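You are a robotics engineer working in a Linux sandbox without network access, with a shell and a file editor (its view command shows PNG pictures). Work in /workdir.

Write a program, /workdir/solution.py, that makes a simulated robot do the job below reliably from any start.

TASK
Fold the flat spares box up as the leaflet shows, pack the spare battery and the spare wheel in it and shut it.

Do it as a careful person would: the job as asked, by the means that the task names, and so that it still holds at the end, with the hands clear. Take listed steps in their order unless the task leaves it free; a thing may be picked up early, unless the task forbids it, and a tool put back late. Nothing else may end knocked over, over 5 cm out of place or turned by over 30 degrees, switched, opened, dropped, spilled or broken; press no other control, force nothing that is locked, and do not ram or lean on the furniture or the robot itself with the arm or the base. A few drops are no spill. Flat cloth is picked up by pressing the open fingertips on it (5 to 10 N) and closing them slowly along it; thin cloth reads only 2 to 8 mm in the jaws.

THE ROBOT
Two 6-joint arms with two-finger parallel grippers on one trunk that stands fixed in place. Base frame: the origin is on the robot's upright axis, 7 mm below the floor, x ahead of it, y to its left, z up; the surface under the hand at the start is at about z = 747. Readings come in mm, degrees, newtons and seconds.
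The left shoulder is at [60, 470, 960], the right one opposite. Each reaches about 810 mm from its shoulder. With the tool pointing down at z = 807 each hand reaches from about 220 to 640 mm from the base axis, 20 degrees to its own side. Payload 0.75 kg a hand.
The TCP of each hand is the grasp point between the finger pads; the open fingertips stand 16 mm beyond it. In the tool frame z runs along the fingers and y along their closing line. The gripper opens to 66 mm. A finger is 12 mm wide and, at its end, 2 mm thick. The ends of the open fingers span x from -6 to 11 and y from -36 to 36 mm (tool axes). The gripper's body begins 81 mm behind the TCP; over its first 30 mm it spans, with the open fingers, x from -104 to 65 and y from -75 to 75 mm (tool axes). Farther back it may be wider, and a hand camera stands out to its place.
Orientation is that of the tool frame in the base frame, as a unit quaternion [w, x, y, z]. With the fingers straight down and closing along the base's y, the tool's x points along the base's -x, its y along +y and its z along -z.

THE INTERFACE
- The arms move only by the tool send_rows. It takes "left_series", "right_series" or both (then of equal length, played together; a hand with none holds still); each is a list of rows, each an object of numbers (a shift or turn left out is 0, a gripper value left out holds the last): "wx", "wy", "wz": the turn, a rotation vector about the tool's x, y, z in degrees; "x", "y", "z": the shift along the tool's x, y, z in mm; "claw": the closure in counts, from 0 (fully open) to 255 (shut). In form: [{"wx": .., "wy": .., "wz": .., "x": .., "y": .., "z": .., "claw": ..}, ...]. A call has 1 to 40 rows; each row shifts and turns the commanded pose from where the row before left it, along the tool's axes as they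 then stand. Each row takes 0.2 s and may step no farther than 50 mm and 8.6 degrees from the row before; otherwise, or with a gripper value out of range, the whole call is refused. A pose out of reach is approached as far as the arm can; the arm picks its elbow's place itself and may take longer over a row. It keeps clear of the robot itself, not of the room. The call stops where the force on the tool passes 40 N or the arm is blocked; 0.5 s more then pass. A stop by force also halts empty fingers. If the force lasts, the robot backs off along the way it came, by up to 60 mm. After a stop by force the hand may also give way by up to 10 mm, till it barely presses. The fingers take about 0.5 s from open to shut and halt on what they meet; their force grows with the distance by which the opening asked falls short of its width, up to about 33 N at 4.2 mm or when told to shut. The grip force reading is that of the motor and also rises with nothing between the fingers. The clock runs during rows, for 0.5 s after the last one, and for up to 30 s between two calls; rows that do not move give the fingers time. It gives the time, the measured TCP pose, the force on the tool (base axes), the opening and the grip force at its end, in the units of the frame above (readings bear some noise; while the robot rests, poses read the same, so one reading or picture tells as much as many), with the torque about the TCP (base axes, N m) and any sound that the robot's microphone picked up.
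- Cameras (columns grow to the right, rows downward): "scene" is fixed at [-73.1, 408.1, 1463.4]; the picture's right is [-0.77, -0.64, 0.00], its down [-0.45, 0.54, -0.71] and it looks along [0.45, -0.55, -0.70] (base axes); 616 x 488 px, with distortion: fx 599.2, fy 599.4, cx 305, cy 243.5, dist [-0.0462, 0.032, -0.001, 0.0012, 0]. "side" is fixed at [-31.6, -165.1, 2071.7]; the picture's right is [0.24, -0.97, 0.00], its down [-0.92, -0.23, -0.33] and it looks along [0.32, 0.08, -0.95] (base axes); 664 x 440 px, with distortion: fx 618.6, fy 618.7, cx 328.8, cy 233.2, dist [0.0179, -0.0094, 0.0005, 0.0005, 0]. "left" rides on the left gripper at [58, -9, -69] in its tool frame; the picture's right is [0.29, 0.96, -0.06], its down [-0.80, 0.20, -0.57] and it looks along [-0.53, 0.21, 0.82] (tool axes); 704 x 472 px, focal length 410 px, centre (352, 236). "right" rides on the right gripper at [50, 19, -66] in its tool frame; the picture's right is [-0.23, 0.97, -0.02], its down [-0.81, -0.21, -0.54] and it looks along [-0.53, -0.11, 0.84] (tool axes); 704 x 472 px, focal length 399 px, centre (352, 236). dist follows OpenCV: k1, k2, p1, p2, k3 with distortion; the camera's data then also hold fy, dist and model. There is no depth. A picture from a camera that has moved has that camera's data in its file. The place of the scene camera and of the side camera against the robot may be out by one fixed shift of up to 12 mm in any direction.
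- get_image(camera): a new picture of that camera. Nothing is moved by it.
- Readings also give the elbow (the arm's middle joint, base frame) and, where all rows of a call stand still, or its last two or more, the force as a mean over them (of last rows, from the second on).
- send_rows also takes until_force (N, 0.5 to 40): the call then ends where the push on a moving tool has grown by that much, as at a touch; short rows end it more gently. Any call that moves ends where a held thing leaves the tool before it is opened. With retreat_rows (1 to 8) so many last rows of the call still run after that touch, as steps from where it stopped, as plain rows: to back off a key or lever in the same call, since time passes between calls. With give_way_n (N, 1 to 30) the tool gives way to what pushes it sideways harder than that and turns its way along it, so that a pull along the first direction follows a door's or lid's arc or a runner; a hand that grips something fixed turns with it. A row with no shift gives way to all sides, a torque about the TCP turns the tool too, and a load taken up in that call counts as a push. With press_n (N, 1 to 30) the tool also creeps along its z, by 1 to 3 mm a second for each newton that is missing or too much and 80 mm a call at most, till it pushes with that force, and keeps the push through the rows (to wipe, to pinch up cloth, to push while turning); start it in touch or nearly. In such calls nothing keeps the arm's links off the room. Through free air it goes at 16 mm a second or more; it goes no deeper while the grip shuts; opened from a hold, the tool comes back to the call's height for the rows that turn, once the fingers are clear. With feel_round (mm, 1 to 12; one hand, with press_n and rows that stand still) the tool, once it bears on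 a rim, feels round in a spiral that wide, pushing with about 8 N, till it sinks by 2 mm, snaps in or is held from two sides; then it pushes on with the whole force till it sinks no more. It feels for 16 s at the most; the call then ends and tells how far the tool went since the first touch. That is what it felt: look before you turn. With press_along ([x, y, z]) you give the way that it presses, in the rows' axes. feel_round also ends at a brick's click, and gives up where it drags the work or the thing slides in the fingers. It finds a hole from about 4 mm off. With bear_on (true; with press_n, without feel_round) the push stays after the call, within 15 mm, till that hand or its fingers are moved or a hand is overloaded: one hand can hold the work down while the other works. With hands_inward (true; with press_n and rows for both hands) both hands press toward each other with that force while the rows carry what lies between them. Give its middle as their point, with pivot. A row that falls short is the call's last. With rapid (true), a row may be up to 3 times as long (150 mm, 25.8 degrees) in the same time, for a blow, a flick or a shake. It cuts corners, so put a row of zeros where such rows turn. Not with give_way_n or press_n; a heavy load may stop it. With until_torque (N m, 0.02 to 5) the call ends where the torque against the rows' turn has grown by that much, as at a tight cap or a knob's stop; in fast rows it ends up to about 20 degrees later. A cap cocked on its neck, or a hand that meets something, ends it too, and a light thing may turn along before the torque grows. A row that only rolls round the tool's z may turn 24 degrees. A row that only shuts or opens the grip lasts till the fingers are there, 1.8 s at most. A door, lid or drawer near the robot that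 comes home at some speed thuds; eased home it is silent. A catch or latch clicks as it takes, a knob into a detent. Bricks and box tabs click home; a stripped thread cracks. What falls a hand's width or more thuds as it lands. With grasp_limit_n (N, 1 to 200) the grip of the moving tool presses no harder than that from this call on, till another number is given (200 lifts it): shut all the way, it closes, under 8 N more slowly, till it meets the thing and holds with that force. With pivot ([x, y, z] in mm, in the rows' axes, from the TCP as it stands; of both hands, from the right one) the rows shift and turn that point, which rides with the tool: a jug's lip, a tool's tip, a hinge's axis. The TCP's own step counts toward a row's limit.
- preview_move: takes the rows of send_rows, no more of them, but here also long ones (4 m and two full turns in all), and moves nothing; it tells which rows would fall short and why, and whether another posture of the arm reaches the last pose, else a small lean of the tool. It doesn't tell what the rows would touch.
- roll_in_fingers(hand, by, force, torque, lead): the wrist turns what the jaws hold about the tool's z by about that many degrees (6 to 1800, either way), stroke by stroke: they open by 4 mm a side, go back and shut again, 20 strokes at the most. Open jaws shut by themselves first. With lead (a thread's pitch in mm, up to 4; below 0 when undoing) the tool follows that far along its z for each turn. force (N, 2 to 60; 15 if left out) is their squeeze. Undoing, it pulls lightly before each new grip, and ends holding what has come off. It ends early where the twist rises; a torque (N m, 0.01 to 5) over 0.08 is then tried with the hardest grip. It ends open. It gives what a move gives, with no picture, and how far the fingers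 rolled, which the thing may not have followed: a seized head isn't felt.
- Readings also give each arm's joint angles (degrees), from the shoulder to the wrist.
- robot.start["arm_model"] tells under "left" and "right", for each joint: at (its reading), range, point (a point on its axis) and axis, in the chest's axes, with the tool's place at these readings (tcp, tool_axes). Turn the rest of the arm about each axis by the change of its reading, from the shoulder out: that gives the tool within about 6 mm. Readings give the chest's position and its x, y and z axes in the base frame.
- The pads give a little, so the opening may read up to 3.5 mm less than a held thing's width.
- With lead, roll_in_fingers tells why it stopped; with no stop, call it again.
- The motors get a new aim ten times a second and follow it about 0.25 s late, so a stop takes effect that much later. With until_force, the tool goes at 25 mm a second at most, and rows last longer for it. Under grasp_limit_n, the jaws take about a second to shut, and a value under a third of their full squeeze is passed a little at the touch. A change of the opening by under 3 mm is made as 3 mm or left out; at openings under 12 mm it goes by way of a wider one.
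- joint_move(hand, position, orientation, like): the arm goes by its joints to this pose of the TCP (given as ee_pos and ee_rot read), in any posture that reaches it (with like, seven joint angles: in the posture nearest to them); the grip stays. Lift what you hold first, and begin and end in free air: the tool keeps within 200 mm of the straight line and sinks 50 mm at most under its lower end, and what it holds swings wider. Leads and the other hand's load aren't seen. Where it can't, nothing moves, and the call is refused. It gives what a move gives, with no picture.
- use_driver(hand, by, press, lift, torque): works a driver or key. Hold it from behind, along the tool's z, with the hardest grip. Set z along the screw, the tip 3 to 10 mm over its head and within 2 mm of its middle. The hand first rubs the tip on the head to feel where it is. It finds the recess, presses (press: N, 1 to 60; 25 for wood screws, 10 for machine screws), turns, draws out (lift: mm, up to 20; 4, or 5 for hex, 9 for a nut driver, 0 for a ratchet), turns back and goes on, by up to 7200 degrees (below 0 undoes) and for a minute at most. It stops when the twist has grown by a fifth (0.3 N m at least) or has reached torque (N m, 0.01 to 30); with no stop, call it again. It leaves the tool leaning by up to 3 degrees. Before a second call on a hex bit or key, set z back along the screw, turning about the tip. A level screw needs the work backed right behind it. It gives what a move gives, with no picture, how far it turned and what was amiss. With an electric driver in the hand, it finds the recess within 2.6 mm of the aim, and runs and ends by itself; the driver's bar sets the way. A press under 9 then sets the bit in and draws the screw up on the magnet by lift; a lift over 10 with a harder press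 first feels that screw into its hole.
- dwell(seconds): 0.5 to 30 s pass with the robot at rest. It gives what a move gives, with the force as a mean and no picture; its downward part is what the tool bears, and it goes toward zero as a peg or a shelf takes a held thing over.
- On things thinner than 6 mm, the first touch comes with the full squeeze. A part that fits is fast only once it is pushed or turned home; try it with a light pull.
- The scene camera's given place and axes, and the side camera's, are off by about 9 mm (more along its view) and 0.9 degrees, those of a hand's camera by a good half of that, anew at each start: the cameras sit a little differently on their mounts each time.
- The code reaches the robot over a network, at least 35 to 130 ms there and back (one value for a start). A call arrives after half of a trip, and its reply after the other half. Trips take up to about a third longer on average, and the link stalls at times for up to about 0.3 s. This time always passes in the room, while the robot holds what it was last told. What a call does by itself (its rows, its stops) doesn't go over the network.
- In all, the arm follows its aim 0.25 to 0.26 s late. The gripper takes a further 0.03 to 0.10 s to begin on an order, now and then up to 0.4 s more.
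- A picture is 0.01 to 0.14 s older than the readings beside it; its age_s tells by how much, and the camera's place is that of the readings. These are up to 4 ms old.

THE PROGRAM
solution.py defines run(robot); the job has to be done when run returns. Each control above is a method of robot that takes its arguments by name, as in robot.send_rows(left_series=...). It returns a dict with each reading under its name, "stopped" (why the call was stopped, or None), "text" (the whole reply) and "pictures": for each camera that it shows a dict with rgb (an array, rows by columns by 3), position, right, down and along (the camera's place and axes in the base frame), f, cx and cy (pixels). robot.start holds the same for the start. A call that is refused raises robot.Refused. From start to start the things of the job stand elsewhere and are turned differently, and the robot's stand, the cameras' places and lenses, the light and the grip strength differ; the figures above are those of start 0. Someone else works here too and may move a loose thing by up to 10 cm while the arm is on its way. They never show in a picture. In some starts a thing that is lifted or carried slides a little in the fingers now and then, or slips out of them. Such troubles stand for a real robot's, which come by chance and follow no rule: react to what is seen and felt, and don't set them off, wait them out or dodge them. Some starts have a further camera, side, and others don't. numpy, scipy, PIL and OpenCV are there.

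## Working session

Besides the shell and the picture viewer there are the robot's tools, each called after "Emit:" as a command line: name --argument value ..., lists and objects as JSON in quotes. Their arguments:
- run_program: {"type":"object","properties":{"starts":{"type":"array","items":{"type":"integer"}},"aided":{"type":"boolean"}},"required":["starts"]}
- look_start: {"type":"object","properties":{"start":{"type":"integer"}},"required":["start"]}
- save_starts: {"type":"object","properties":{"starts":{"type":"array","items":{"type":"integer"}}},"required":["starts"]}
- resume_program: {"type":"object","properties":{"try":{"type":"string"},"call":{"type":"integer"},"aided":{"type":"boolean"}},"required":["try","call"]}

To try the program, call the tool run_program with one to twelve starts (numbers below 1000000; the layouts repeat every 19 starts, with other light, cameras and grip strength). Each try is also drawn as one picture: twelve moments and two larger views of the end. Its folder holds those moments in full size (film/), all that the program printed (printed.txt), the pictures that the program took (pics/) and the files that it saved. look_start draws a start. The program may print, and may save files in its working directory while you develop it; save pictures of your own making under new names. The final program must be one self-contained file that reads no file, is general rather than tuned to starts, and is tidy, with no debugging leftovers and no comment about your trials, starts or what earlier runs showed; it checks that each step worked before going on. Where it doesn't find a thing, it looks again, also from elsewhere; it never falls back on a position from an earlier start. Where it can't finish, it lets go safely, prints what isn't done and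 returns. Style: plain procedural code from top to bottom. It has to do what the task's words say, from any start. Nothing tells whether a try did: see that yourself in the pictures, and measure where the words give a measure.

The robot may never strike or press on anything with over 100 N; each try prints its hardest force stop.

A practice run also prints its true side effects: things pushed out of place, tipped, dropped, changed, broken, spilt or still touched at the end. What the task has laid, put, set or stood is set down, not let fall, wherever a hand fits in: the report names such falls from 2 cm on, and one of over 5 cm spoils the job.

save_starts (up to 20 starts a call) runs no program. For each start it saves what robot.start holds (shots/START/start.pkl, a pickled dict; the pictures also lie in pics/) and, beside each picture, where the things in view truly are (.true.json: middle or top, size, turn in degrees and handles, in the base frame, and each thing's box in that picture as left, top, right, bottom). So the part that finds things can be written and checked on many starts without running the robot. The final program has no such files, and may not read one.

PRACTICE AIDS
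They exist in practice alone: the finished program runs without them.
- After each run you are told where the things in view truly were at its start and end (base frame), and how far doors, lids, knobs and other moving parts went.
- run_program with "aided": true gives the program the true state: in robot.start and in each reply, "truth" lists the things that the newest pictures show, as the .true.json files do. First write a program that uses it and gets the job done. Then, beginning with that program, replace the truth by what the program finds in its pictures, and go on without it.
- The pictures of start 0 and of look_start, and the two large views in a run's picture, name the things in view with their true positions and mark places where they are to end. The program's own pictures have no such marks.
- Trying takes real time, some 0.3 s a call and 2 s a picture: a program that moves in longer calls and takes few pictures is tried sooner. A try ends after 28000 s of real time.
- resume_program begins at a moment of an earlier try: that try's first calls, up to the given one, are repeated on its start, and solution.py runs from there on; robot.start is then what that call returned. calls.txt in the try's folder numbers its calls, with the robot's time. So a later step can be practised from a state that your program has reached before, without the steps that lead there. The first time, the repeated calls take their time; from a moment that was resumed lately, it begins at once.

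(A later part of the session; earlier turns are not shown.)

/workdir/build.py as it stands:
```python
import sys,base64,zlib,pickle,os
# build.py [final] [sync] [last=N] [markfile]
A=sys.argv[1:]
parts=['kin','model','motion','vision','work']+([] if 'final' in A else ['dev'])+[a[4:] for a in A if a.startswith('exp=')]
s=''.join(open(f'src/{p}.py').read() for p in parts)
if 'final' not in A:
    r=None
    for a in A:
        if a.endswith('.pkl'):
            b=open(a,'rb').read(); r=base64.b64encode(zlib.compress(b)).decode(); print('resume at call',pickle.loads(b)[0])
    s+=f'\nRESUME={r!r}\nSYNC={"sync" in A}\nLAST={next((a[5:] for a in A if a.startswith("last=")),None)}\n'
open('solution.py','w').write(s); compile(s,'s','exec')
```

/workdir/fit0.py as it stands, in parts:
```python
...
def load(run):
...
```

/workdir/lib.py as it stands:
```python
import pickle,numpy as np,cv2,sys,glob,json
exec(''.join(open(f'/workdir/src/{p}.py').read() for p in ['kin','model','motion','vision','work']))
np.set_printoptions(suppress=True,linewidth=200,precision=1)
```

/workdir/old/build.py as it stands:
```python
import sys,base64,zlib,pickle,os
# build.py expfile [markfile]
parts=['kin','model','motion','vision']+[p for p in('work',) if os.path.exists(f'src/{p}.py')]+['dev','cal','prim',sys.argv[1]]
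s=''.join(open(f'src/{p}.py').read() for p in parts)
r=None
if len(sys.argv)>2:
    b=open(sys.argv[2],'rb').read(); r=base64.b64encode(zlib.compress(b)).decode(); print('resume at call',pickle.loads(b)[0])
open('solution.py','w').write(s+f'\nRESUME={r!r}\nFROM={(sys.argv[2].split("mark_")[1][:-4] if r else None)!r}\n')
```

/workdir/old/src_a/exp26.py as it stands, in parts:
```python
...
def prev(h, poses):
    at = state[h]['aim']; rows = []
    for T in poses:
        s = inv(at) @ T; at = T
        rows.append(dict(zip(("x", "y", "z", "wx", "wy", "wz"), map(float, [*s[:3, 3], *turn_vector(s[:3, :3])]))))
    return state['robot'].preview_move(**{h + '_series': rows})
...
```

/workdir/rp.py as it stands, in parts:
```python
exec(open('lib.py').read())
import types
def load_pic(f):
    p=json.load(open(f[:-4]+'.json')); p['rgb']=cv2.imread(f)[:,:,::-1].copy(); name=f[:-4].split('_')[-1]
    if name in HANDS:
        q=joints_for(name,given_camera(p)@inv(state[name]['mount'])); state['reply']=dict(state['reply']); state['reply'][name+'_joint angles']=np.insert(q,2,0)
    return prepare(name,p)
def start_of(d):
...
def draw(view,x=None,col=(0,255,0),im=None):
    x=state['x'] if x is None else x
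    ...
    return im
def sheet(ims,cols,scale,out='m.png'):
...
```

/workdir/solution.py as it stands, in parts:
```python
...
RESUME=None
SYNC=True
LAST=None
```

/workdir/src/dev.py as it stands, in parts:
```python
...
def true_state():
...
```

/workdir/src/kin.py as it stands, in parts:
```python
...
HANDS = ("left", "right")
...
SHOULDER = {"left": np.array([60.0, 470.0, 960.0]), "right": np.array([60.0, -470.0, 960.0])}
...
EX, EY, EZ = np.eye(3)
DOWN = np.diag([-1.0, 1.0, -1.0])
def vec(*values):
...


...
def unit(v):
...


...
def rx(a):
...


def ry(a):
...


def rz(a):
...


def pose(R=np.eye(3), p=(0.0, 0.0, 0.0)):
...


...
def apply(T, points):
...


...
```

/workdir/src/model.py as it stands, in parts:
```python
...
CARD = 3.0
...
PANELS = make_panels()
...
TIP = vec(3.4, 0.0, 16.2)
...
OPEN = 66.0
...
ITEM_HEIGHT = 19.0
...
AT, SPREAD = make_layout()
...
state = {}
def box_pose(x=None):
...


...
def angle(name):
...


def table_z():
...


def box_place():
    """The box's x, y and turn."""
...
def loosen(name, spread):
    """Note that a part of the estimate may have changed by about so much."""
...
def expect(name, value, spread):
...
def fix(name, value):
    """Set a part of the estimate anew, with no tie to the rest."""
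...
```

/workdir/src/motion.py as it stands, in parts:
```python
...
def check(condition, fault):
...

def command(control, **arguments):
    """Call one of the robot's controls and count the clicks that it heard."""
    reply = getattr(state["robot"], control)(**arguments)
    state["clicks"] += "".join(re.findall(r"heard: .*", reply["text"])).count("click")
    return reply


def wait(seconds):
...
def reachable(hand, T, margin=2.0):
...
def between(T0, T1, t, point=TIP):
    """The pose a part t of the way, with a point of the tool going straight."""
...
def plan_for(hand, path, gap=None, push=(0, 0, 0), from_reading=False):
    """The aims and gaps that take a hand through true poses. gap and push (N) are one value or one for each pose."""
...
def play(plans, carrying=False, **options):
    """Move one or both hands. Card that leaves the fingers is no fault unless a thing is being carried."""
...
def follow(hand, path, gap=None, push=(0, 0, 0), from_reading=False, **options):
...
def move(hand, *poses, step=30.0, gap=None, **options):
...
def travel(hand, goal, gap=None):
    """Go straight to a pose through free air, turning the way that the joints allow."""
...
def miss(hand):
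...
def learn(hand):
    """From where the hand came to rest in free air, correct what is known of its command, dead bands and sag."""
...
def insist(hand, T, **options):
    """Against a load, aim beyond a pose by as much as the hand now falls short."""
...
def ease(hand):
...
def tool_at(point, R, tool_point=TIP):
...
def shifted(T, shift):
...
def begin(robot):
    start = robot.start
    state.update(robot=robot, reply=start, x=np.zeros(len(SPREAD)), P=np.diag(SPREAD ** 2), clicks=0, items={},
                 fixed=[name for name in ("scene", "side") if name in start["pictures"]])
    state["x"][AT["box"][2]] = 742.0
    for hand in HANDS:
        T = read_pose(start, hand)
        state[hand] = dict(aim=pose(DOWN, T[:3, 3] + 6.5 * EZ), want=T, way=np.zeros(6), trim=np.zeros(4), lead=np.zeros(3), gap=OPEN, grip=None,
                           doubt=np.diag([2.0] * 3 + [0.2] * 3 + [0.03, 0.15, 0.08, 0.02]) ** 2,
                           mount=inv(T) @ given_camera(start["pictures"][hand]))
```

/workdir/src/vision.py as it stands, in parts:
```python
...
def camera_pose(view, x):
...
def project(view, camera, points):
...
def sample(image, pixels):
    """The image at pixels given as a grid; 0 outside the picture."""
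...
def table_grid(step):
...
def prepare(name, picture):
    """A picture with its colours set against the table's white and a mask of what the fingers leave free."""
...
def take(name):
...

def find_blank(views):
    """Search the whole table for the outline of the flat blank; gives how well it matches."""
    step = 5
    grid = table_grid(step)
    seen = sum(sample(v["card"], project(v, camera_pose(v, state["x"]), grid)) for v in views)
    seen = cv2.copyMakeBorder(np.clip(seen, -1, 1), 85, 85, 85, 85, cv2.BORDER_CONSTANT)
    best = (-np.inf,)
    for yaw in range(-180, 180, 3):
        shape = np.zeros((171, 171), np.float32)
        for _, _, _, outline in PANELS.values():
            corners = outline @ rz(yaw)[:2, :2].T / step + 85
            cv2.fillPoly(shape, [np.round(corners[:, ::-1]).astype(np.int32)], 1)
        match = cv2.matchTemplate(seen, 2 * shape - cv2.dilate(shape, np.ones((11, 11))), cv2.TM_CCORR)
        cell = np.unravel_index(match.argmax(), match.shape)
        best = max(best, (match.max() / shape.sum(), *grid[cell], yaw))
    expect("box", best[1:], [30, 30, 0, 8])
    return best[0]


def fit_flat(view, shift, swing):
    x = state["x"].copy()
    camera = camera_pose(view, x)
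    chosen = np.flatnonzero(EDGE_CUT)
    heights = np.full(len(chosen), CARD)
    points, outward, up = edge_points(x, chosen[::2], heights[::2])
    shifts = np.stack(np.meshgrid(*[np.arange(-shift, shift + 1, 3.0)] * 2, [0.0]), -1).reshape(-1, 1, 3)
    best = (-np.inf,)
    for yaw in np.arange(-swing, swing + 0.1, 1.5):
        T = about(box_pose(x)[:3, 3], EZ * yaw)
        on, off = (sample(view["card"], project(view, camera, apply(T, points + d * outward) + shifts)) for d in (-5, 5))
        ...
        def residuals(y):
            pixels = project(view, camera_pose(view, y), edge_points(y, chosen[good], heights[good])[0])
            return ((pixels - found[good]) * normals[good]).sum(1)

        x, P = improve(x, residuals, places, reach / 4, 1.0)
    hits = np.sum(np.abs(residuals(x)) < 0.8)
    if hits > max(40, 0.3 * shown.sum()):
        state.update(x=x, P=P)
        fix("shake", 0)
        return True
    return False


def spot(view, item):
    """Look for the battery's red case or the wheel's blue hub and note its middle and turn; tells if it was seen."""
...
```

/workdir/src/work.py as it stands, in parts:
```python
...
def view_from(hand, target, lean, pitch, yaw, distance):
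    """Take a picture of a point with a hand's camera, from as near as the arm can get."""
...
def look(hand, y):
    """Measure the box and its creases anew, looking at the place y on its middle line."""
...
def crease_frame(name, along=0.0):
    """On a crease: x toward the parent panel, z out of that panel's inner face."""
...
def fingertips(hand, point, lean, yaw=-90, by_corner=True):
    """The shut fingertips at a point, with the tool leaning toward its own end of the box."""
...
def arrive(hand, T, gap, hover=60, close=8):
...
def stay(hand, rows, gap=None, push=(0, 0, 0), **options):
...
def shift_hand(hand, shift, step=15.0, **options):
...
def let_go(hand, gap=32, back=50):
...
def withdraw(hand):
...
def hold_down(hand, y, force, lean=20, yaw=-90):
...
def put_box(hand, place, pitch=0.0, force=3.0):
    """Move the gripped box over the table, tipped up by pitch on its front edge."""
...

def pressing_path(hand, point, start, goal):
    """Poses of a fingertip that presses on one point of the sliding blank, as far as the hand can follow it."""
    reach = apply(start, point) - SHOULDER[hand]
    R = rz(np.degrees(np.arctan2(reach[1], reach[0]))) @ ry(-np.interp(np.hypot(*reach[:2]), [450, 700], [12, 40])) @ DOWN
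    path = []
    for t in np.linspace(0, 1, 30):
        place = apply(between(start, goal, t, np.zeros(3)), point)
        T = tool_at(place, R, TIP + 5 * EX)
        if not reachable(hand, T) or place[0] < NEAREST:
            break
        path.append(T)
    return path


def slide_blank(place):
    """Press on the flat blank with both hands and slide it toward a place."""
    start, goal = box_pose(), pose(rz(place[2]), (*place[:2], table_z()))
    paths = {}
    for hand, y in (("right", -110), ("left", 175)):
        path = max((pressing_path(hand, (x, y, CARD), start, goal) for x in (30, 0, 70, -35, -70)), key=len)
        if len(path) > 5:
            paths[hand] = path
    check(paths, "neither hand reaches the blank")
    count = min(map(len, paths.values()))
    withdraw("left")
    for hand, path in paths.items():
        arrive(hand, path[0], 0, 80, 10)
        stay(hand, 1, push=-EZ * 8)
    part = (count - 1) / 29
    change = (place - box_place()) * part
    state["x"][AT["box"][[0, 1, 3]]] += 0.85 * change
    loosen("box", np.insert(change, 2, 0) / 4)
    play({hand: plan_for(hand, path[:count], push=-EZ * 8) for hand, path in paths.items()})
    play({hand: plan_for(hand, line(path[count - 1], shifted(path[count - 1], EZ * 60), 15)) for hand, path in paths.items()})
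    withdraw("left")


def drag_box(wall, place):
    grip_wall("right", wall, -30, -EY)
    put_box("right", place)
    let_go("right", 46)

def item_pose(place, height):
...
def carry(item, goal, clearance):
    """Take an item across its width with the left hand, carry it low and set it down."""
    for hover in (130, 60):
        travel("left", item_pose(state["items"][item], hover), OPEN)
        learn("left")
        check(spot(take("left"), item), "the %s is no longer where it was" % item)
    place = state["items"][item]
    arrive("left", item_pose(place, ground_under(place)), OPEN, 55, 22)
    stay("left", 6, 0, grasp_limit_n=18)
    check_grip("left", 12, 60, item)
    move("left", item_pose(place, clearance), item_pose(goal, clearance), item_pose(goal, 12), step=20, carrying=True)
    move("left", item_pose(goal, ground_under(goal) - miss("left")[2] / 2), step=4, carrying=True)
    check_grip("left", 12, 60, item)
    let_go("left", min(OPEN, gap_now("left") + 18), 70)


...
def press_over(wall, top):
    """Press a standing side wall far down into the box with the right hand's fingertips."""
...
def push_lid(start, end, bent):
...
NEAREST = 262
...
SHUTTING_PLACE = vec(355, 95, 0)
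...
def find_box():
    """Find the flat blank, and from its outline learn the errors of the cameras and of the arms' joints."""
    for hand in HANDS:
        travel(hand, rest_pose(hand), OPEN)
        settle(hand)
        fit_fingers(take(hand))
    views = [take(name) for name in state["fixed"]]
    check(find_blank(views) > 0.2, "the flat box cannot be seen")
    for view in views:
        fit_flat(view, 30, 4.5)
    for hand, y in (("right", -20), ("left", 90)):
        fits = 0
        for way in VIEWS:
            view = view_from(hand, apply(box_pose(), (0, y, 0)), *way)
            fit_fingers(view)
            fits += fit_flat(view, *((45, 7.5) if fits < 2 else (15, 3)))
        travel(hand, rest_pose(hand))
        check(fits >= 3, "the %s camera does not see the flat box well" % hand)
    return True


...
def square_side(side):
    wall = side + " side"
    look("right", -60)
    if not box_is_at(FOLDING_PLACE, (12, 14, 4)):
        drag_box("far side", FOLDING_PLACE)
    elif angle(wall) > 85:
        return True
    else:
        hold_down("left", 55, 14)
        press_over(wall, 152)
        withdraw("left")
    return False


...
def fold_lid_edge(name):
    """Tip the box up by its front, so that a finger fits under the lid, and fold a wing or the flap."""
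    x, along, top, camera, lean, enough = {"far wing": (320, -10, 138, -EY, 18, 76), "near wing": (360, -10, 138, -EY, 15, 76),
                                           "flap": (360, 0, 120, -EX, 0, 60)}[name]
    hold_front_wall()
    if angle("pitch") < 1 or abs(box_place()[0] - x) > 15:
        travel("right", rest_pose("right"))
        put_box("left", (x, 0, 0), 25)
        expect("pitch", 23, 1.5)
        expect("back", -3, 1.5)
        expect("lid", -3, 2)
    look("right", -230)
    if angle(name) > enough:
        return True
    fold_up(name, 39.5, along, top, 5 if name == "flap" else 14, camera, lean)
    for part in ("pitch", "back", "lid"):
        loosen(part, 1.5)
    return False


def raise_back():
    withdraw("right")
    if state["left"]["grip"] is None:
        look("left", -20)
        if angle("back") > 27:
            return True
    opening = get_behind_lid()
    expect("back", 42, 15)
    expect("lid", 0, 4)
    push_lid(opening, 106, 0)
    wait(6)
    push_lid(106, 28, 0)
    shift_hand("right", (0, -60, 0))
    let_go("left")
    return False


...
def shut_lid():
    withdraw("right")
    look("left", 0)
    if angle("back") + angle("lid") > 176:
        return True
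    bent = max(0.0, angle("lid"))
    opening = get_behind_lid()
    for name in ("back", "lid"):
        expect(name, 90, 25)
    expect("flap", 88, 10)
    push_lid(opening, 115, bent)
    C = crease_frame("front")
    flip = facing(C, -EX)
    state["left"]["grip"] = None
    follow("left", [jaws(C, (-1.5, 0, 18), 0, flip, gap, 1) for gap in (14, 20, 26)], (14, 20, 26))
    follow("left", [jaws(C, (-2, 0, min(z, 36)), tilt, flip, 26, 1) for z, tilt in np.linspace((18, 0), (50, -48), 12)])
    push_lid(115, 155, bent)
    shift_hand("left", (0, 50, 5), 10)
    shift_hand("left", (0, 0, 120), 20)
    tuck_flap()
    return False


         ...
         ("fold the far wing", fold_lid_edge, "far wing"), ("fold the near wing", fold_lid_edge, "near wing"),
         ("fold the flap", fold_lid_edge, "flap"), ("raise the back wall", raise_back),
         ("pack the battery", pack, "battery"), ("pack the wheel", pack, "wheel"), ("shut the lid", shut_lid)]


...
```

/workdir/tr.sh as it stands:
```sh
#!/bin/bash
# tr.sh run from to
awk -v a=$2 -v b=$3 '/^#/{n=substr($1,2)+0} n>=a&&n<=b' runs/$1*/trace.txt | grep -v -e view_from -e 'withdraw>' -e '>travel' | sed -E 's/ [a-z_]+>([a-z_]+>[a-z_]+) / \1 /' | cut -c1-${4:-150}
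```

View /workdir/m.png

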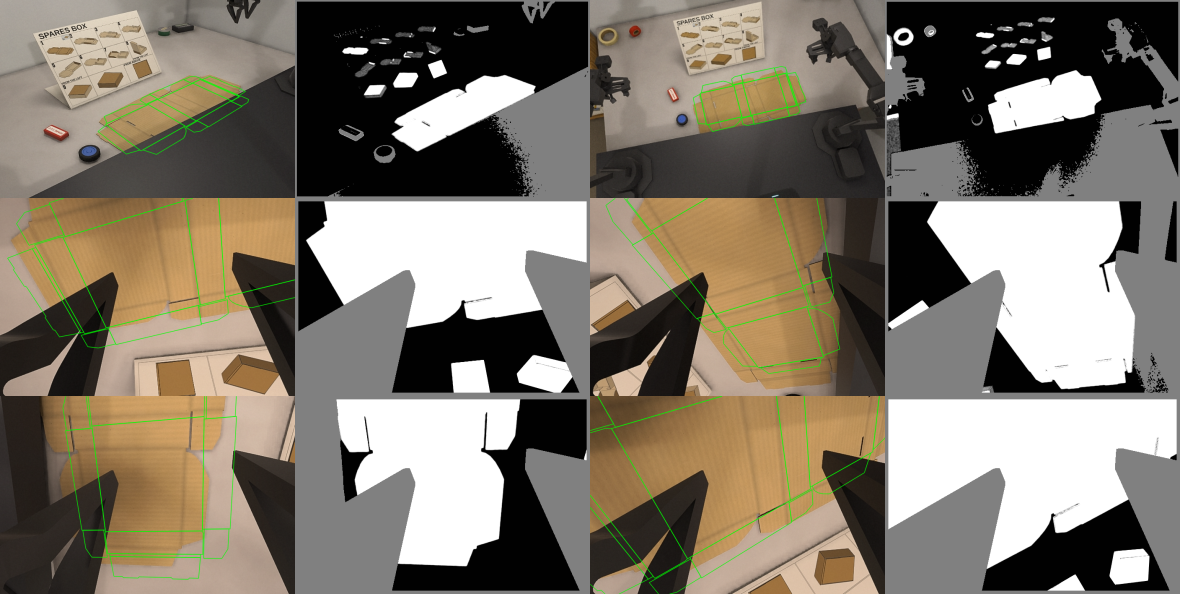

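```bash
cd /workdir && ./tr.sh 063_start13 72 136 150 | grep -v settle; grep -m1 "would meet" runs/063_start13/trace.txt;  ./tr.sh 063_start2 70 122 150 | grep -v settle
```

```text
#75 slide_blank>arrive r g0/26 F(3,2,5) m(0,0,0) | (353,-229,-49) 0
#76 slide_blank>arrive r g0/26 F(-1,0,11) m(-1,-1,0) | (353,-229,-49) 0
#77 slide_blank>stay r g0/26 F(0,0,23) m(-1,-1,0) | (353,-229,-49) 0
#79 slide_blank>arrive l g0/26 F(-10,13,5) m(-1,0,-1) | (353,-229,-49) 0
#81 slide_blank>arrive l g0/26 F(-10,14,4) m(0,1,1) | (353,-229,-49) 0
#82 slide_blank>stay l g0/26 F(-6,7,12) m(1,0,0) | (354,-229,-49) 0
#83 raise_side>slide_blank l g0/26 F(8,1,2) m(12,7,-2) r g0/26 F(-14,-19,27) m(-3,-9,0) | (354,-162,-21) 0
    left hand out of reach, approached as far as the arm can: row 30 (row 30: the arm would meet the robot's body; short by 4.0 mm and 0.0 degrees)
#84 let_go>stay r g0/26 F(-5,-8,10) m(-1,-2,1) | (353,-163,-20) 0
#85 let_go>shift_hand r g0/26 F(7,5,-7) m(-1,1,-1) | (351,-166,-20) 0
#88 let_go>stay l g0/26 F(3,-4,-1) m(-9,-4,1) | (351,-166,-20) 0
#89 let_go>shift_hand l g0/26 F(4,-8,-7) m(-10,-7,7) | (351,-166,-20) 0
#99 slide_blank>arrive r g0/23 F(2,1,5) m(1,-2,0) | (351,-166,-20) 0
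#104 slide_blank>arrive r g0/23 F(-4,-3,6) m(1,0,1) | (351,-166,-20) 0
#105 slide_blank>stay r g0/23 F(-4,-3,12) m(1,0,0) | (351,-166,-20) 0
#107 slide_blank>arrive l g0/26 F(-7,9,4) m(-11,-11,8) | (351,-166,-20) 0
#109 slide_blank>arrive l g0/26 F(-8,10,7) m(1,0,1) | (351,-166,-20) 0
#110 slide_blank>stay l g0/26 F(-2,4,10) m(1,0,1) | (351,-166,-20) 0
#111 raise_side>slide_blank l g0/26 F(8,-9,1) m(5,3,1) r g0/23 F(-7,-11,17) m(0,-5,0) | (343,-153,-14) 0
#112 raise_side>slide_blank l g0/25 F(-1,2,-7) m(-1,-2,0) r g0/23 F(-1,-1,-7) m(0,1,-1) | (342,-153,-14) 0
#122 slide_blank>arrive r g0/26 F(2,1,4) m(-1,-2,-1) | (342,-153,-14) 0
#125 slide_blank>arrive r g0/25 F(-6,-5,6) m(0,0,1) | (342,-153,-14) 0
#126 slide_blank>stay r g0/26 F(-4,-3,15) m(0,0,0) | (342,-153,-14) 0
#128 slide_blank>arrive l g0/26 F(-7,10,4) m(-1,-1,0) | (342,-153,-14) 0
#131 slide_blank>arrive l g0/26 F(-6,6,4) m(1,-1,2) | (342,-153,-14) 0
#132 slide_blank>stay l g0/26 F(-4,4,10) m(1,-1,1) | (342,-153,-14) 0
#133 raise_side>slide_blank l g0/26 F(9,-8,1) m(5,4,1) r g0/26 F(-6,-9,14) m(-2,-3,1) | (339,-151,-12) 0
#134 raise_side>slide_blank l g0/26 F(-1,3,-6) m(0,-1,0) r g0/26 F(-2,-1,-6) m(-1,2,1) | (338,-151,-12) 0
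    left hand out of reach, approached as far as the arm can: row 30 (row 30: the arm would meet the robot's body; short by 4.0 mm and 0.0 degrees)
#73 slide_blank>arrive r g0/17 F(3,2,3) m(-1,1,-1) | (464,-113,13) 0
#75 slide_blank>arrive r g0/18 F(-3,-1,6) m(-1,0,0) | (465,-113,13) 0
#76 slide_blank>stay r g0/18 F(5,4,12) m(-1,0,0) | (465,-113,13) 0
#78 slide_blank>arrive l g0/15 F(1,-2,4) m(-3,-2,0) | (465,-113,13) 0
#80 slide_blank>arrive l g0/15 F(-9,8,5) m(0,1,0) | (465,-113,13) 0
#81 slide_blank>stay l g0/15 F(-2,2,9) m(1,0,0) | (465,-113,13) 0
#82 raise_side>slide_blank l g0/15 F(9,-7,2) m(7,5,1) r g0/17 F(8,4,0) m(2,0,1) | (343,-146,6) 0
#83 raise_side>slide_blank l g0/15 F(0,2,-6) m(1,0,-1) r g0/18 F(-1,-2,-8) m(-1,1,-2) | (342,-147,6) 0
#93 slide_blank>arrive r g0/18 F(2,1,6) m(-1,-1,1) | (342,-147,6) 0
#95 slide_blank>arrive r g0/17 F(-1,-1,5) m(1,2,1) | (342,-147,6) 0
#96 slide_blank>stay r g0/17 F(1,2,8) m(1,1,0) | (342,-147,6) 0
#98 slide_blank>arrive l g0/16 F(1,-3,3) m(1,-1,0) | (342,-147,6) 0
#102 slide_blank>arrive l g0/15 F(-7,9,6) m(-1,0,1) | (342,-147,6) 0
#103 slide_blank>stay l g0/15 F(-6,7,12) m(-1,0,1) | (342,-147,6) 0
#104 raise_side>slide_blank l g0/15 F(7,-6,2) m(3,4,1) r g0/17 F(9,4,-2) m(0,0,0) | (326,-147,3) 0
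#105 raise_side>slide_blank l g0/16 F(-2,2,-6) m(1,0,-1) r g0/16 F(0,-2,-8) m(-1,1,0) | (325,-147,3) 0
#113 pinch_ear>arrive r g66/0 F(3,2,3) m(0,-1,0) | (325,-147,3) 0
#114 pinch_ear>arrive r g66/0 F(2,1,4) m(0,-1,0) | (325,-147,3) 0
#115 pinch_ear>stay r g66/0 F(1,1,17) m(0,-1,-1) | (325,-147,3) 0
#116 raise_side>pinch_ear r g64/5 F(-3,-6,19) m(0,-4,-1) | (326,-148,3) 0
#117 raise_side>pinch_ear r g48/0 F(-6,-9,10) m(-1,0,-4) | (326,-149,3) 0
#118 raise_side>pinch_ear r g66/0 F(11,12,-8) m(0,1,-2) | (327,-145,3) 3 fs=-2
#119 raise_side>pinch_ear r g66/0 F(10,5,-4) m(0,0,0) | (325,-140,3) 0 fs=0
```

```bash
cd /workdir && cat > mkmark.py <<'E'
import pickle,sys
# mkmark.py run call step
d,n,k=sys.argv[1],int(sys.argv[2]),int(sys.argv[3])
e=[e for e in pickle.load(open(f'runs/{d}/log.pkl','rb')) if e['n']==n][0]
open(f'runs/{d}/at_{n}.pkl','wb').write(pickle.dumps((n,k,e['state'])))
E
python3 mkmark.py 063_start13 140 2
cat > src/exp1.py <<'E'

def experiment():
    look("right", -60); withdraw("right")
    sign = 1
    for lean, gap, roll in ((0, 0, 0), (8, 0, 0), (15, 0, 0), (25, 0, 0), (-8, 0, 0), (0, 30, 0), (15, 30, 0), (0, 0, 8), (40, 0, 0)):
        b0 = true_state()['box']; B = pose(rz(b0[3]), b0[:3] + state['bias'][:3])
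        p = apply(B, (-10, 170, CARD)); reach = p - SHOULDER["left"]
        R = rz(np.degrees(np.arctan2(reach[1], reach[0]))) @ ry(-lean) @ rx(roll) @ DOWN
        T = tool_at(p, R, TIP + 5 * EX * np.sign(lean))
        arrive("left", T, gap, 30)
        stay("left", 1, push=-EZ * 8)
        move("left", shifted(T, -EX * 25 * sign), step=4, push=-EZ * 8)
        m = miss("left"); F = state['reply']['left_force']
        shift_hand("left", EZ * 30)
        b1 = true_state()['box']
        print(lean, gap, roll, 'moved', apply(pose(rz(b1[3]), b1[:3] + state['bias'][:3]), (-10, 170, CARD)) - p, 'miss', m, F)
        sign = -sign
    return True
STEPS = [None, None, ("exp", experiment)]
E
python3 build.py sync exp=exp1 runs/063_start13/at_140.pkl
```

```text
resume at call 140
```

Emit:
resume_program --try "063_start13" --call 140 --aided true

```text
start 13: the program ran to its end; ended at 373 s after 83 calls; force stops 0; side effects: none; picture: runs/064_start13/film.png
truly, at the start (base frame, mm): flat spares box middle [353.0, -229.0, 739.0], turned 131.0 degrees; spare battery middle [456.0, 53.0, 747.0], turned -10.0 degrees; flat spares box inside top [352.0, -230.0, 740.0], turned 131.0 degrees; spare wheel middle [294.0, 68.0, 746.0], turned -101.0 degrees; flat spares box left side middle [429.0, -317.0, 739.0], turned to 0.0 degrees (shut 90.0, open 0.0); flat spares box left back ear middle [337.0, -395.0, 739.0], turned to 0.0 degrees (shut 90.0, open 0.0); flat spares box back wall middle [262.0, -308.0, 739.0], turned to -0.0 degrees (shut 90.0, open 0.0); flat spares box right front ear middle [371.0, -62.0, 739.0], turned to -0.0 degrees (shut 90.0, open 0.0); spares box leaflet middle [643.0, -308.0, 870.0], turned -101.0 degrees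; flat spares box left front ear middle [521.0, -237.0, 739.0], turned to -0.0 degrees (shut 90.0, open 0.0); flat spares box front wall middle [445.0, -150.0, 739.0], turned to -0.0 degrees (shut 90.0, open 0.0); flat spares box right side middle [278.0, -141.0, 739.0], turned to 0.0 degrees (shut 90.0, open 0.0); flat spares box right back ear middle [187.0, -220.0, 739.0], turned to 0.0 degrees (shut 90.0, open 0.0); flat spares box wall top middle [466.0, -133.0, 739.0], turned to -0.0 degrees (shut 90.0, open 0.0); flat spares box left lid wing middle [241.0, -466.0, 739.0], turned to 0.0 degrees (shut 90.0, open 0.0); flat spares box lid middle [174.0, -383.0, 739.0], turned to 0.0 degrees (shut 90.0, open 0.0)
truly, at the end (base frame, mm): flat spares box middle [323.0, -148.0, 739.0], turned 175.0 degrees; spare battery middle [439.0, 294.0, 747.0], turned 0.0 degrees; flat spares box inside top [323.0, -149.0, 740.0], turned 175.0 degrees; spare wheel middle [522.0, 295.0, 746.0], turned -101.0 degrees; flat spares box wall top middle [337.0, 0.0, 739.0], turned to -0.0 degrees (shut 90.0, open 0.0); flat spares box inner wall middle [340.0, 27.0, 739.0], turned to 0.0 degrees (shut 90.0, open 0.0); flat spares box front wall middle [335.0, -27.0, 739.0], turned to 0.0 degrees (shut 90.0, open 0.0); flat spares box right front ear middle [220.0, -15.0, 739.0], turned to 0.0 degrees (shut 90.0, open 0.0); flat spares box left front ear middle [450.0, -37.0, 739.0], turned to 0.0 degrees (shut 90.0, open 0.0); flat spares box right side middle [208.0, -137.0, 739.0], turned to 0.0 degrees (shut 90.0, open 0.0); flat spares box left side middle [438.0, -159.0, 739.0], turned to 0.0 degrees (shut 90.0, open 0.0); flat spares box back wall middle [312.0, -268.0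, 739.0], turned to 0.0 degrees (shut 90.0, open 0.0); flat spares box right back ear middle [197.0, -256.0, 739.0], turned to 0.1 degrees (shut 90.0, open 0.0); flat spares box lid middle [301.0, -383.0, 739.0], turned to 0.0 degrees (shut 90.0, open 0.0); flat spares box left lid wing middle [406.0, -396.0, 739.0], turned to 0.1 degrees (shut 90.0, open 0.0); flat spares box lid flap middle [290.0, -493.0, 739.0], turned to 0.0 degrees (shut 90.0, open 0.0)
truly, parts that move: flat spares box left side turns from 90 (shut) to 0 (open) degrees: 0 at the start, 0 to 0 on the way, 0 at the end; flat spares box left back ear turns from 90 (shut) to 0 (open) degrees: 0 at the start, 0 to 0.2 on the way, 0.2 at the end; flat spares box back wall turns from 90 (shut) to 0 (open) degrees: -0 at the start, -0 to -0 on the way, 0 at the end; flat spares box right front ear turns from 90 (shut) to 0 (open) degrees: -0 at the start, -0 to -0 on the way, 0 at the end; flat spares box left front ear turns from 90 (shut) to 0 (open) degrees: -0 at the start, -0 to -0 on the way, 0 at the end; flat spares box front wall turns from 90 (shut) to 0 (open) degrees: -0 at the start, -0 to -0 on the way, 0 at the end; flat spares box right side turns from 90 (shut) to 0 (open) degrees: 0 at the start, 0 to 0 on the way, 0 at the end; flat spares box right back ear turns from 90 (shut) to 0 (open) degrees: 0 at the start, 0 to 0.1 on the way, 0.1 at the end
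```

```bash
cd /workdir && cat runs/064*/out.txt | cut -c1-200
```

```text
== 2 exp #140 t262
 #142 look [ 333.5 -148.5  -12.1]
0 0 0 moved [-20.4   2.2   0. ] miss [4.1 2.2 0.6] [11.7, -12.0, 1.7]
8 0 0 moved [18.6  0.9  0. ] miss [-8.6 -3.6  0.3] [-14.1, 10.5, 13.5]
15 0 0 moved [-19.6   1.7   0. ] miss [3.4 2.5 0.8] [9.1, -9.4, 0.0]
25 0 0 moved [16.5 -3.2  0. ] miss [-7.4 -3.7  0.3] [-11.4, 8.6, 14.4]
-8 0 0 moved [-19.6   2.2   0. ] miss [5.  2.  0.6] [11.5, -13.4, 1.6]
0 30 0 moved [16.2 -1.8  0. ] miss [-9.6 -3.8  0.8] [-14.0, 12.1, 13.4]
15 30 0 moved [-20.    4.5   0. ] miss [4.2 2.5 0.6] [9.3, -10.2, 1.3]
0 0 8 moved [18.9 -1.5  0. ] miss [-8.3 -3.3  0.6] [-12.8, 13.0, 11.8]
40 0 0 moved [-25.6  -0.1   0. ] miss [0.2 0.6 1. ] [8.4, -7.3, 0.1]
DONE #222 t372
   #223 ['withdraw', 'shift_hand'] left hand out of reach, approached as far as the arm can: row 2 (row 2: joint 6 at its end (1 is at the shoulder); short by 3.0 mm and 1.0 degrees)
Traceback (most recent call last):
  File "solution.py", line 1507, in run
    print('DONE #%d t%.0f' % (state['robot'].n, state['reply']['time_s'])); withdraw('left')
                                                                            ~~~~~~~~^^^^^^^^
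  File "solution.py", line 836, in withdraw
    shift_hand(hand, EZ * max(0, table_z() + 110 - apply(state[hand]["want"], TIP)[2]))
    ~~~~~~~~~~^^^^^^^^^^^^^^^^^^^^^^^^^^^^^^^^^^^^^^^^^^^^^^^^^^^^^^^^^^^^^^^^^^^^^^^^^
  File "solution.py", line 811, in shift_hand
    move(hand, shifted(state[hand]["want"], shift), step=step, **options)
    ~~~~^^^^^^^^^^^^^^^^^^^^^^^^^^^^^^^^^^^^^^^^^^^^^^^^^^^^^^^^^^^^^^^^^
  File "solution.py", line 415, in move
    follow(hand, path_through(hand, poses, step), gap, **options)
    ~~~~~~^^^^^^^^^^^^^^^^^^^^^^^^^^^^^^^^^^^^^^^^^^^^^^^^^^^^^^^
  File "solution.py", line 404, in follow
    play({hand: plan_for(hand, path, gap, push, from_reading)}, **options)
    ~~~~^^^^^^^^^^^^^^^^^^^^^^^^^^^^^^^^^^^^^^^^^^^^^^^^^^^^^^^^^^^^^^^^^^
  File "solution.py", line 399, in play
    raise RuntimeError(reply["stopped"] or "the %s hand fell short" % astray[0])
RuntimeError: the left hand fell short
```

```bash
cd /workdir && grep -n -A16 "^def flatten" runs/053_start10/solution.py | tail -18; grep -n "flatten(" runs/053_start10/solution.py
```

```text
863:def flatten(h, name, along, W, top, secs):
864-    C = crease_frame(name, along); R = box_pose()[:3, :3] @ leaning(h, 15, -90)
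865-    P = lambda th: tool_at(apply(C, ry(th) @ vec(10 - W, 0, -3)), R)
866-    arrive(h, P(angle(name) - 25), 0, 60)
867-    follow(h, [P(t) for t in np.linspace(angle(name) - 25, 135, 9)]); show('135', name)
868-    for t, n in ((145, 6), (152, 9), (top, 12)):
869-        follow(h, [P(t)] * 2, push=-EZ * n); show(str(t), name, name[:-4] + 'front ear', name[:-4] + 'back ear')
870-    wait(secs); show('held', name)
871-    follow(h, [P(t) for t in np.linspace(top, 65, 9)]); rise(h, 50); show('off', name, name[:-4] + 'front ear', name[:-4] + 'back ear')
872-def place(h, grip, x, y, yaw, pitch, push=8):
873-    B = box_pose(); state['x'][AT['box']] = x, y, table_z(), yaw; state['x'][AT['tilt']] = -pitch, 0, 98 * sin(pitch); G = box_pose()
874-    edge = vec(0, 98, 0)
875-    follow(h, [between(B, G, t, edge) @ grip for t in np.linspace(0, 1, 14)[1:]], push=-EZ * push); look(); show('placed', 'back', 'lid')
876-L = ('back', 'lid', 'flap', 'near wing', 'far wing', 'near back ear', 'far back ear')
877-def main():
878-    if FROM == 'backears':
879-        grip = inv(box_pose()) @ state['left']['want']
863:def flatten(h, name, along, W, top, secs):
887:    for n in ('near wing', 'far wing'): flatten('right', n, 15, 39.6, 157, 6)
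```

```bash
cd /workdir && cat > ed.py <<'E'
import re
class Ed:
    def __init__(s,n): s.p=f'/workdir/src/{n}.py'; s.s=open(s.p).read()
    def r(s,a,b):
        assert s.s.count(a)==1,(s.s.count(a),a); s.s=s.s.replace(a,b); s.w(); return s
    def f(s,text,name=None):
        name=name or re.match(r'def (\w+)',text)[1]
        m=re.search(r'^def %s\(.*?(?=\n\n\n|\Z)'%name,s.s,re.S|re.M); assert m,name
        s.s=s.s[:m.start()]+text.rstrip('\n')+(s.s[m.end():] or '\n') if text else s.s[:m.start()]+s.s[m.end()+3:]; s.w(); return s
    def w(s): open(s.p,'w').write(s.s)
E
python3 - <<'E'
from ed import *
w=Ed('work')
w.f('''def pressing_path(hand, point, start, goal):
    """Poses of a fingertip that presses on one point of the sliding blank, as far as the hand can follow it."""
    path = []
    for t in np.linspace(0, 1, 30):
        place = apply(between(start, goal, t, np.zeros(3)), point)
        x, y, _ = place - SHOULDER[hand]
        lean = np.interp(np.hypot(x, y), [500, 720], [10, 45])
        T = tool_at(place, rz(np.degrees(np.arctan2(y, x))) @ ry(-lean) @ DOWN, TIP + 5 * EX)
        if not reachable(hand, T) or place[0] < NEAREST:
            break
        path.append(T)
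    return path
''')
w.f('''def slide_blank(place):
    """Press on the flat blank at each end that has far to go, and slide it toward a place."""
    start, goal = box_pose(), pose(rz(place[2]), (*place[:2], table_z()))
    paths, ways = {}, {}
    for hand, rows in (("right", (-230, -170, -110)), ("left", (175, 120))):
        points = [(x, y, CARD) for y in rows for x in (30, 0, 70, -35, -70)]
        point = max(points, key=lambda p: len(pressing_path(hand, p, start, goal)))
        path = pressing_path(hand, point, start, goal)
        if len(path) > 8:
            paths[hand], ways[hand] = path, apply(goal, point) - apply(start, point)
    check(paths, "neither hand reaches the blank")
    farthest = max(map(np.linalg.norm, ways.values()))
    hands = [hand for hand in paths if np.linalg.norm(ways[hand]) > 0.4 * farthest]
    count = min(len(paths[hand]) for hand in hands)
    for hand in HANDS:
        withdraw(hand)
    for hand in hands:
        arrive(hand, paths[hand][0], 0, 80, 10)
        stay(hand, 1, push=-EZ * 9)
    change = (place - box_place()) * (count - 1) / 29
    state["x"][AT["box"][[0, 1, 3]]] += 0.85 * change
    loosen("box", vec(0.1, 0.1, 0, 0.03) * farthest)
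    play({hand: plan_for(hand, paths[hand][:count], push=3 * unit(ways[hand]) - EZ * 9) for hand in hands})
    for hand in hands:
        shift_hand(hand, EZ * 60)
    withdraw("left")
''')
w.r('''    for hover in (130, 60):
        travel("left", item_pose(state["items"][item], hover), OPEN)
        learn("left")
        check(spot(take("left"), item), "the %s is no longer where it was" % item)
''','''    for distance in (260, 190):
        x, y, yaw = state["items"][item]
        view = view_from("left", vec(x, y, table_z() + ITEM_HEIGHT), 0, 0, -yaw, distance)
        check(spot(view, item), "the %s is no longer where it was" % item)
''')
w.f('''def press_over(name, width, along):
    """Press a standing panel far down over its parent with the right hand's fingertips, farther with each try."""
    C = crease_frame(name, along)
    top = min(160, 151 + 4 * earlier_tries(name))

    def at(fold):
        return fingertips("right", apply(C, ry(fold) @ vec(10 - width, 0, -2)), 15, by_corner=False)

    start = angle(name) - 25
    arrive("right", at(start), 0)
    expect(name, 0.59 * top, 6)
    follow("right", [at(fold) for fold in np.linspace(start, 130, 9)])
    for fold in (138, (138 + top) / 2, top, top, top):
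        insist("right", at(fold))
        if fold == top:
            wait(3)
    ease("right")
    follow("right", [at(fold) for fold in np.linspace(top, 65, 9)])
    shift_hand("right", EZ * 50)
''')
w.r('''        press_over(wall, 152)
        withdraw("left")
''','''        for ear in (" front ear", " back ear"):
            expect(side + ear, -20, 12)
        press_over(wall, 48, -50)
        withdraw("left")
''')
w.r('''def raise_back():''','''def square_wing(side):
    wing = side + " wing"
    if state["left"]["grip"] is not None:
        put_box("left", SHUTTING_PLACE)
        let_go("left", 40)
        withdraw("left")
        for name in ("back", "lid"):
            fix(name, 0)
    look("right", -210)
    if angle(wing) > 87:
        return True
    hold_down("left", -160, 14, 22)
    press_over(wing, 39.6, 15)
    withdraw("left")
    return False


def raise_back():''')
w.r('''("fold the flap", fold_lid_edge, "flap"), ("raise the back wall", raise_back),''','''("fold the flap", fold_lid_edge, "flap"),
         ("square the near wing", square_wing, "near"), ("square the far wing", square_wing, "far"),
         ("raise the back wall", raise_back),''')
w.r('''{"far wing": (320, -10, 138, -EY, 18, 76), "near wing": (360, -10, 138, -EY, 15, 76),''','''{"far wing": (320, -10, 132, -EY, 18, 62), "near wing": (360, -10, 132, -EY, 15, 62),''')
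w.r('''5 if name == "flap" else 14''','''6''')
w.r('''    push_lid(115, 155, bent)
''','''    push_lid(115, 155, bent)
    check(miss("right")[2] < 13, "a wing has caught on a side wall")
''')
w.r('''    check(find_blank(views) > 0.2, "the flat box cannot be seen")
    for view in views:
        fit_flat(view, 30, 4.5)
''','''    check(find_blank(views), "the flat box cannot be seen")
''')
m=Ed('motion')
m.r('''def command(''','''def earlier_tries(work):
    state["tries"].append(work)
    return state["tries"].count(work) - 1


def command(''')
m.r("clicks=0, items={},","clicks=0, tries=[], items={},")
v=Ed('vision')
v.f('''def find_blank(views):
    """Search the whole table for the flat blank's shape, and tell its ends apart by its outline."""
    step = 5
    grid = table_grid(step)
    seen = sum(sample(v["card"], project(v, camera_pose(v, state["x"]), grid)) for v in views)
    seen = cv2.copyMakeBorder(np.clip(seen, -1, 1), 85, 85, 85, 85, cv2.BORDER_CONSTANT)
    matches = []
    for yaw in range(-90, 270, 3):
        shape = np.zeros((171, 171), np.float32)
        for _, _, _, outline in PANELS.values():
            corners = outline @ rz(yaw)[:2, :2].T / step + 85
            cv2.fillPoly(shape, [np.round(corners[:, ::-1]).astype(np.int32)], 1)
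        match = cv2.matchTemplate(seen, 2 * shape - cv2.dilate(shape, np.ones((11, 11))), cv2.TM_CCORR)
        matches.append((match.max() / shape.sum(), *grid[np.unravel_index(match.argmax(), match.shape)], yaw))
    x, P, fits = state["x"], state["P"], []
    for match in (max(matches[:60]), max(matches[60:])):
        state.update(x=x.copy(), P=P.copy())
        expect("box", match[1:], [30, 30, 0, 8])
        fits.append((sum(fit_flat(view, 30, 4.5) for view in views), state["x"], state["P"]))
    _, state["x"], state["P"] = max(fits, key=lambda fit: fit[0])
    return max(matches)[0] > 0.2
''')
v.r('''        fix("shake", 0)
        return True
    return False
''','''        fix("shake", 0)
        return hits
    return 0
''')
v.r('''def fit_flat(view, shift, swing):
''','''def fit_flat(view, shift, swing):
    """Lay the flat blank's outline on a picture; gives how many of its points were met, or 0 if too few."""
''')
Ed('work').r("fits += fit_flat(view, *((45, 7.5) if fits < 2 else (15, 3)))","fits += fit_flat(view, *((45, 7.5) if fits < 2 else (15, 3))) > 0")
E
cat > t.py <<'E'
exec(open('rp.py').read())
import time
for n in sorted(int(d[6:]) for d in glob.glob('shots/*')):
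    st=pickle.load(open(f'shots/{n}/start.pkl','rb')); begin(types.SimpleNamespace(start=st))
    V=[prepare(c,st['pictures'][c]) for c in state['fixed']]; t=time.time()
    ok=find_blank(V); print(n,len(V),ok,box_place().round(),'%.0f'%np.sqrt(state['P'][3,3]),end=' | ')
E
python3 t.py
```

```text
0 2 True [ 386. -114.  -10.] 1 | 1 2 True [ 396. -108.   27.] 1 | 2 2 True [ 467. -114.   13.] 1 | 3 2 True [335. -95.  15.] 1 | 4 2 True [381. -97. -19.] 1 | 5 2 True [419. -81.  15.] 1 | 6 2 True [379. -90.  12.] 1 | 7 2 True [367.  13.  16.] 1 | 8 2 True [291. -35.   8.] 1 | 9 2 True [ 339. -127.    2.] 1 | 10 2 True [ 386. -199.   -1.] 1 | 11 2 True [ 384. -175.  -19.] 1 | 12 2 True [ 382. -197.   -2.] 1 | 13 2 True [ 348. -218.  -49.] 1 | 14 2 True [ 313. -139.   -1.] 1 | 15 2 True [ 328. -172.   -5.] 1 | 16 2 True [ 273. -160.   -1.] 1 | 17 2 True [ 327. -213.   -6.] 1 | 18 2 True [ 295. -120.   15.] 1 | 19 2 True [ 390. -113.  -10.] 1 | 20 2 True [403. -99.  27.] 1 | 22 2 True [349. -87.  15.] 1 | 23 2 True [390. -94. -19.] 1 | 24 2 True [424. -67.  15.] 1 | 25 2 True [395. -89.  12.] 1 | 26 2 True [375.  14.  16.] 1 | 27 2 True [302. -39.   8.] 1 | 28 2 True [ 348. -120.    2.] 1 | 29 2 True [ 384. -192.   -1.] 1 | 30 2 True [ 388. -173.  -19.] 1 | 31 2 True [ 374. -201.   -2.] 1 | 32 2 True [ 348. -233.  -49.] 1 | 33 2 True [ 325. -136.   -1.] 1 | 34 2 True [ 333. -172.   -6.] 1 | 35 2 True [ 284. -153.   -2.] 1 | 36 2 True [ 311. -218.   -6.] 1 | 37 2 True [ 293. -116.   15.] 1 | 38 2 True [ 368. -104.   -9.] 1 | 39 2 True [ 394. -113.   26.] 1 | 40 2 True [ 471. -121.   12.] 1 | 
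```

```bash
cd /workdir && cat >> rp.py <<'E'
def entries(d):
    L=pickle.load(open(d+'/log.pkl','rb')); sync='SYNC=True' in open(d+'/solution.py').read(); prev=None
    for e in L:
        s=pickle.loads(e['state']); e['run']=d[5:]
        if sync and s.get('flip') and prev is not None: s['x'],s['P']=prev['x'].copy(),prev['P'].copy(); e['second']=True
        e['s']=prev=s
    return L
def enter(e):
    import copy
    state.update(copy.deepcopy(e['s'])); v=dict(e['view']); v['rgb']=cv2.imdecode(v['rgb'],1)
    xt=state['x'].copy()
    for k,val in e['truth'].items():
        if k=='box': xt[AT['box'][[0,1,3]]]=(val+state.get('bias',0))[[0,1,3]]
        else: xt[AT[k]]=val
    return prepare(v['name'],v),xt
def label(im,t): cv2.putText(im,t,(8,30),0,1.0,(0,0,255),2); return im
E
cat > t.py <<'E'
exec(open('rp.py').read())
L=entries('runs/063_start2'); print([e['n'] for e in L][:90])
ims=[]
for e in L:
    if e['n'] in (137,139,154,156,173,175,203,205,234,236,316,318,345,347,370,372,402,404,432,434):
        v,xt=enter(e); ims.append(label(v['rgb'][:,:,::-1].copy(),str(e['n'])))
sheet(ims,4,0.5)
E
python3 t.py
```

```text
[67, 69, 87, 89, 109, 111, 121, 123, 137, 139, 154, 156, 173, 175, 177, 179, 189, 191, 203, 205, 217, 219, 234, 236, 242, 244, 257, 259, 286, 288, 290, 292, 316, 318, 322, 324, 345, 347, 351, 353, 370, 372, 376, 378, 402, 404, 432, 434, 450, 452, 456, 458, 468, 470, 485, 487, 490, 492, 504, 506, 510, 512, 529, 531, 535, 537, 556, 558, 560, 562, 581, 583, 600, 602, 606, 608, 631, 633, 659, 661, 667, 669, 687, 689, 695, 697, 701, 703, 739, 741]
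```

View /workdir/m.png

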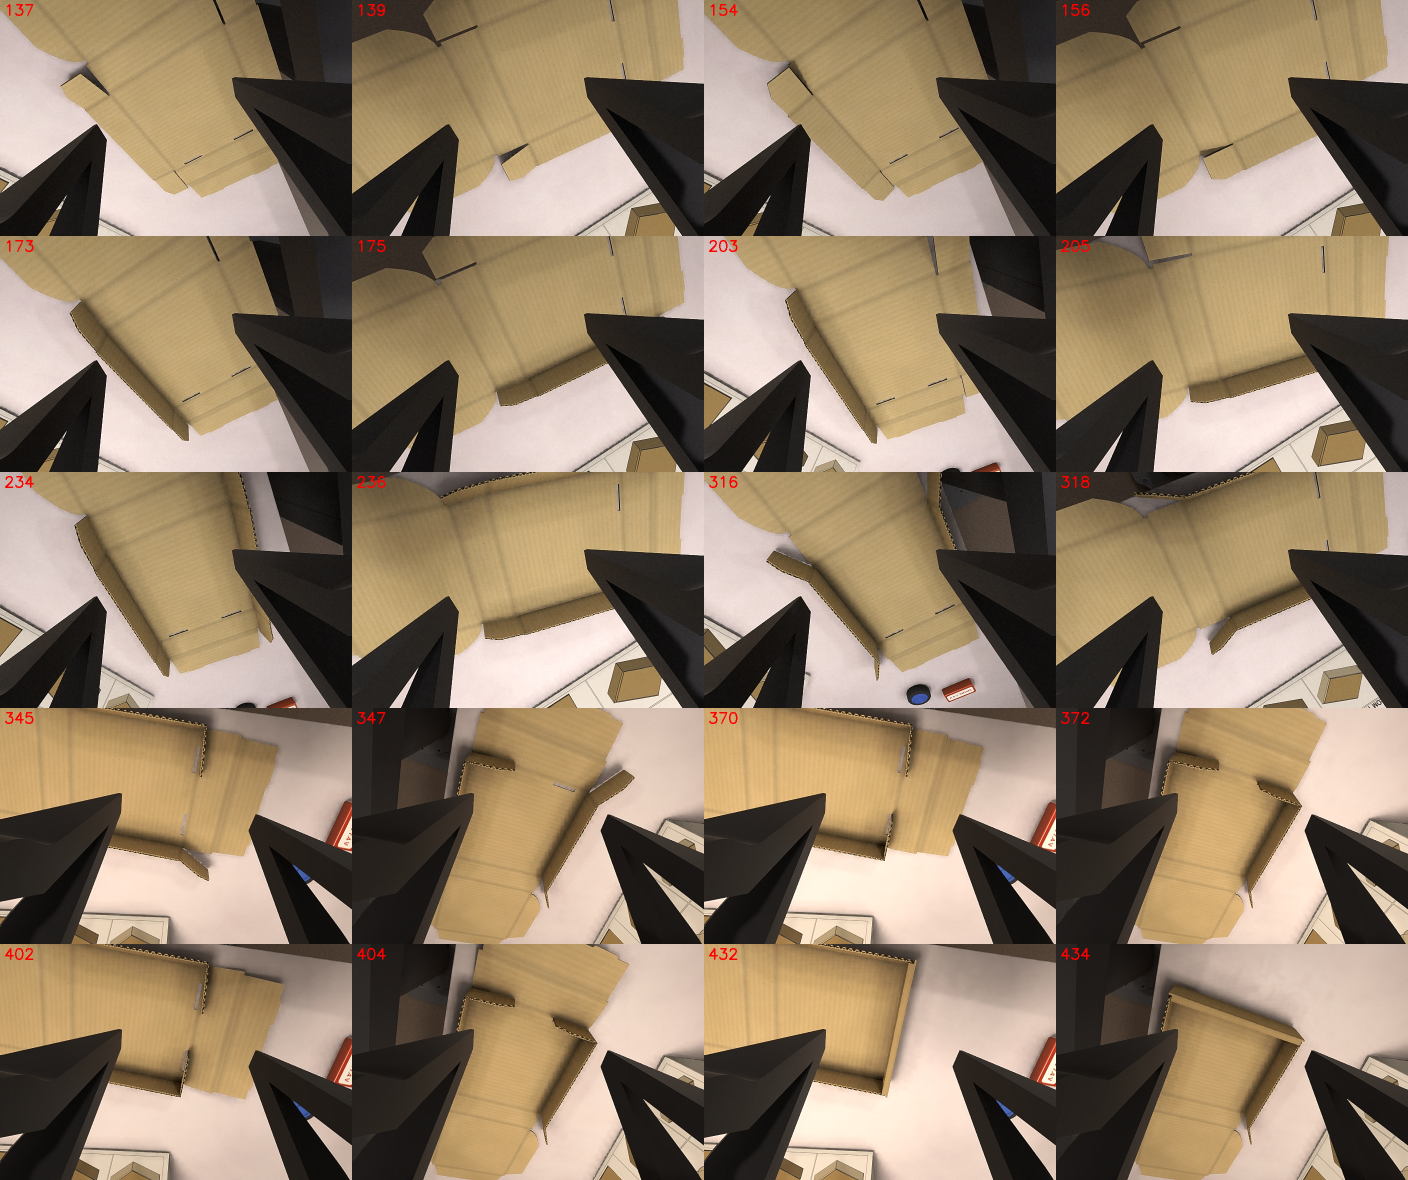

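```bash
cd /workdir && cat > t.py <<'E'
exec(open('rp.py').read())
ims=[]
for d,ns in (('063_start2',(485,487,504,506,510,512,556,558,581,583,600,602,739,741)),('062_start10',(760,762))):
  for e in entries('runs/'+d):
    if e['n'] in ns:
        v,xt=enter(e); ims.append(label(draw(v,xt) if e.get('second') else v['rgb'][:,:,::-1].copy(),str(e['n'])))
sheet(ims,4,0.5)
E
python3 t.py
```

```text
(no output)
```

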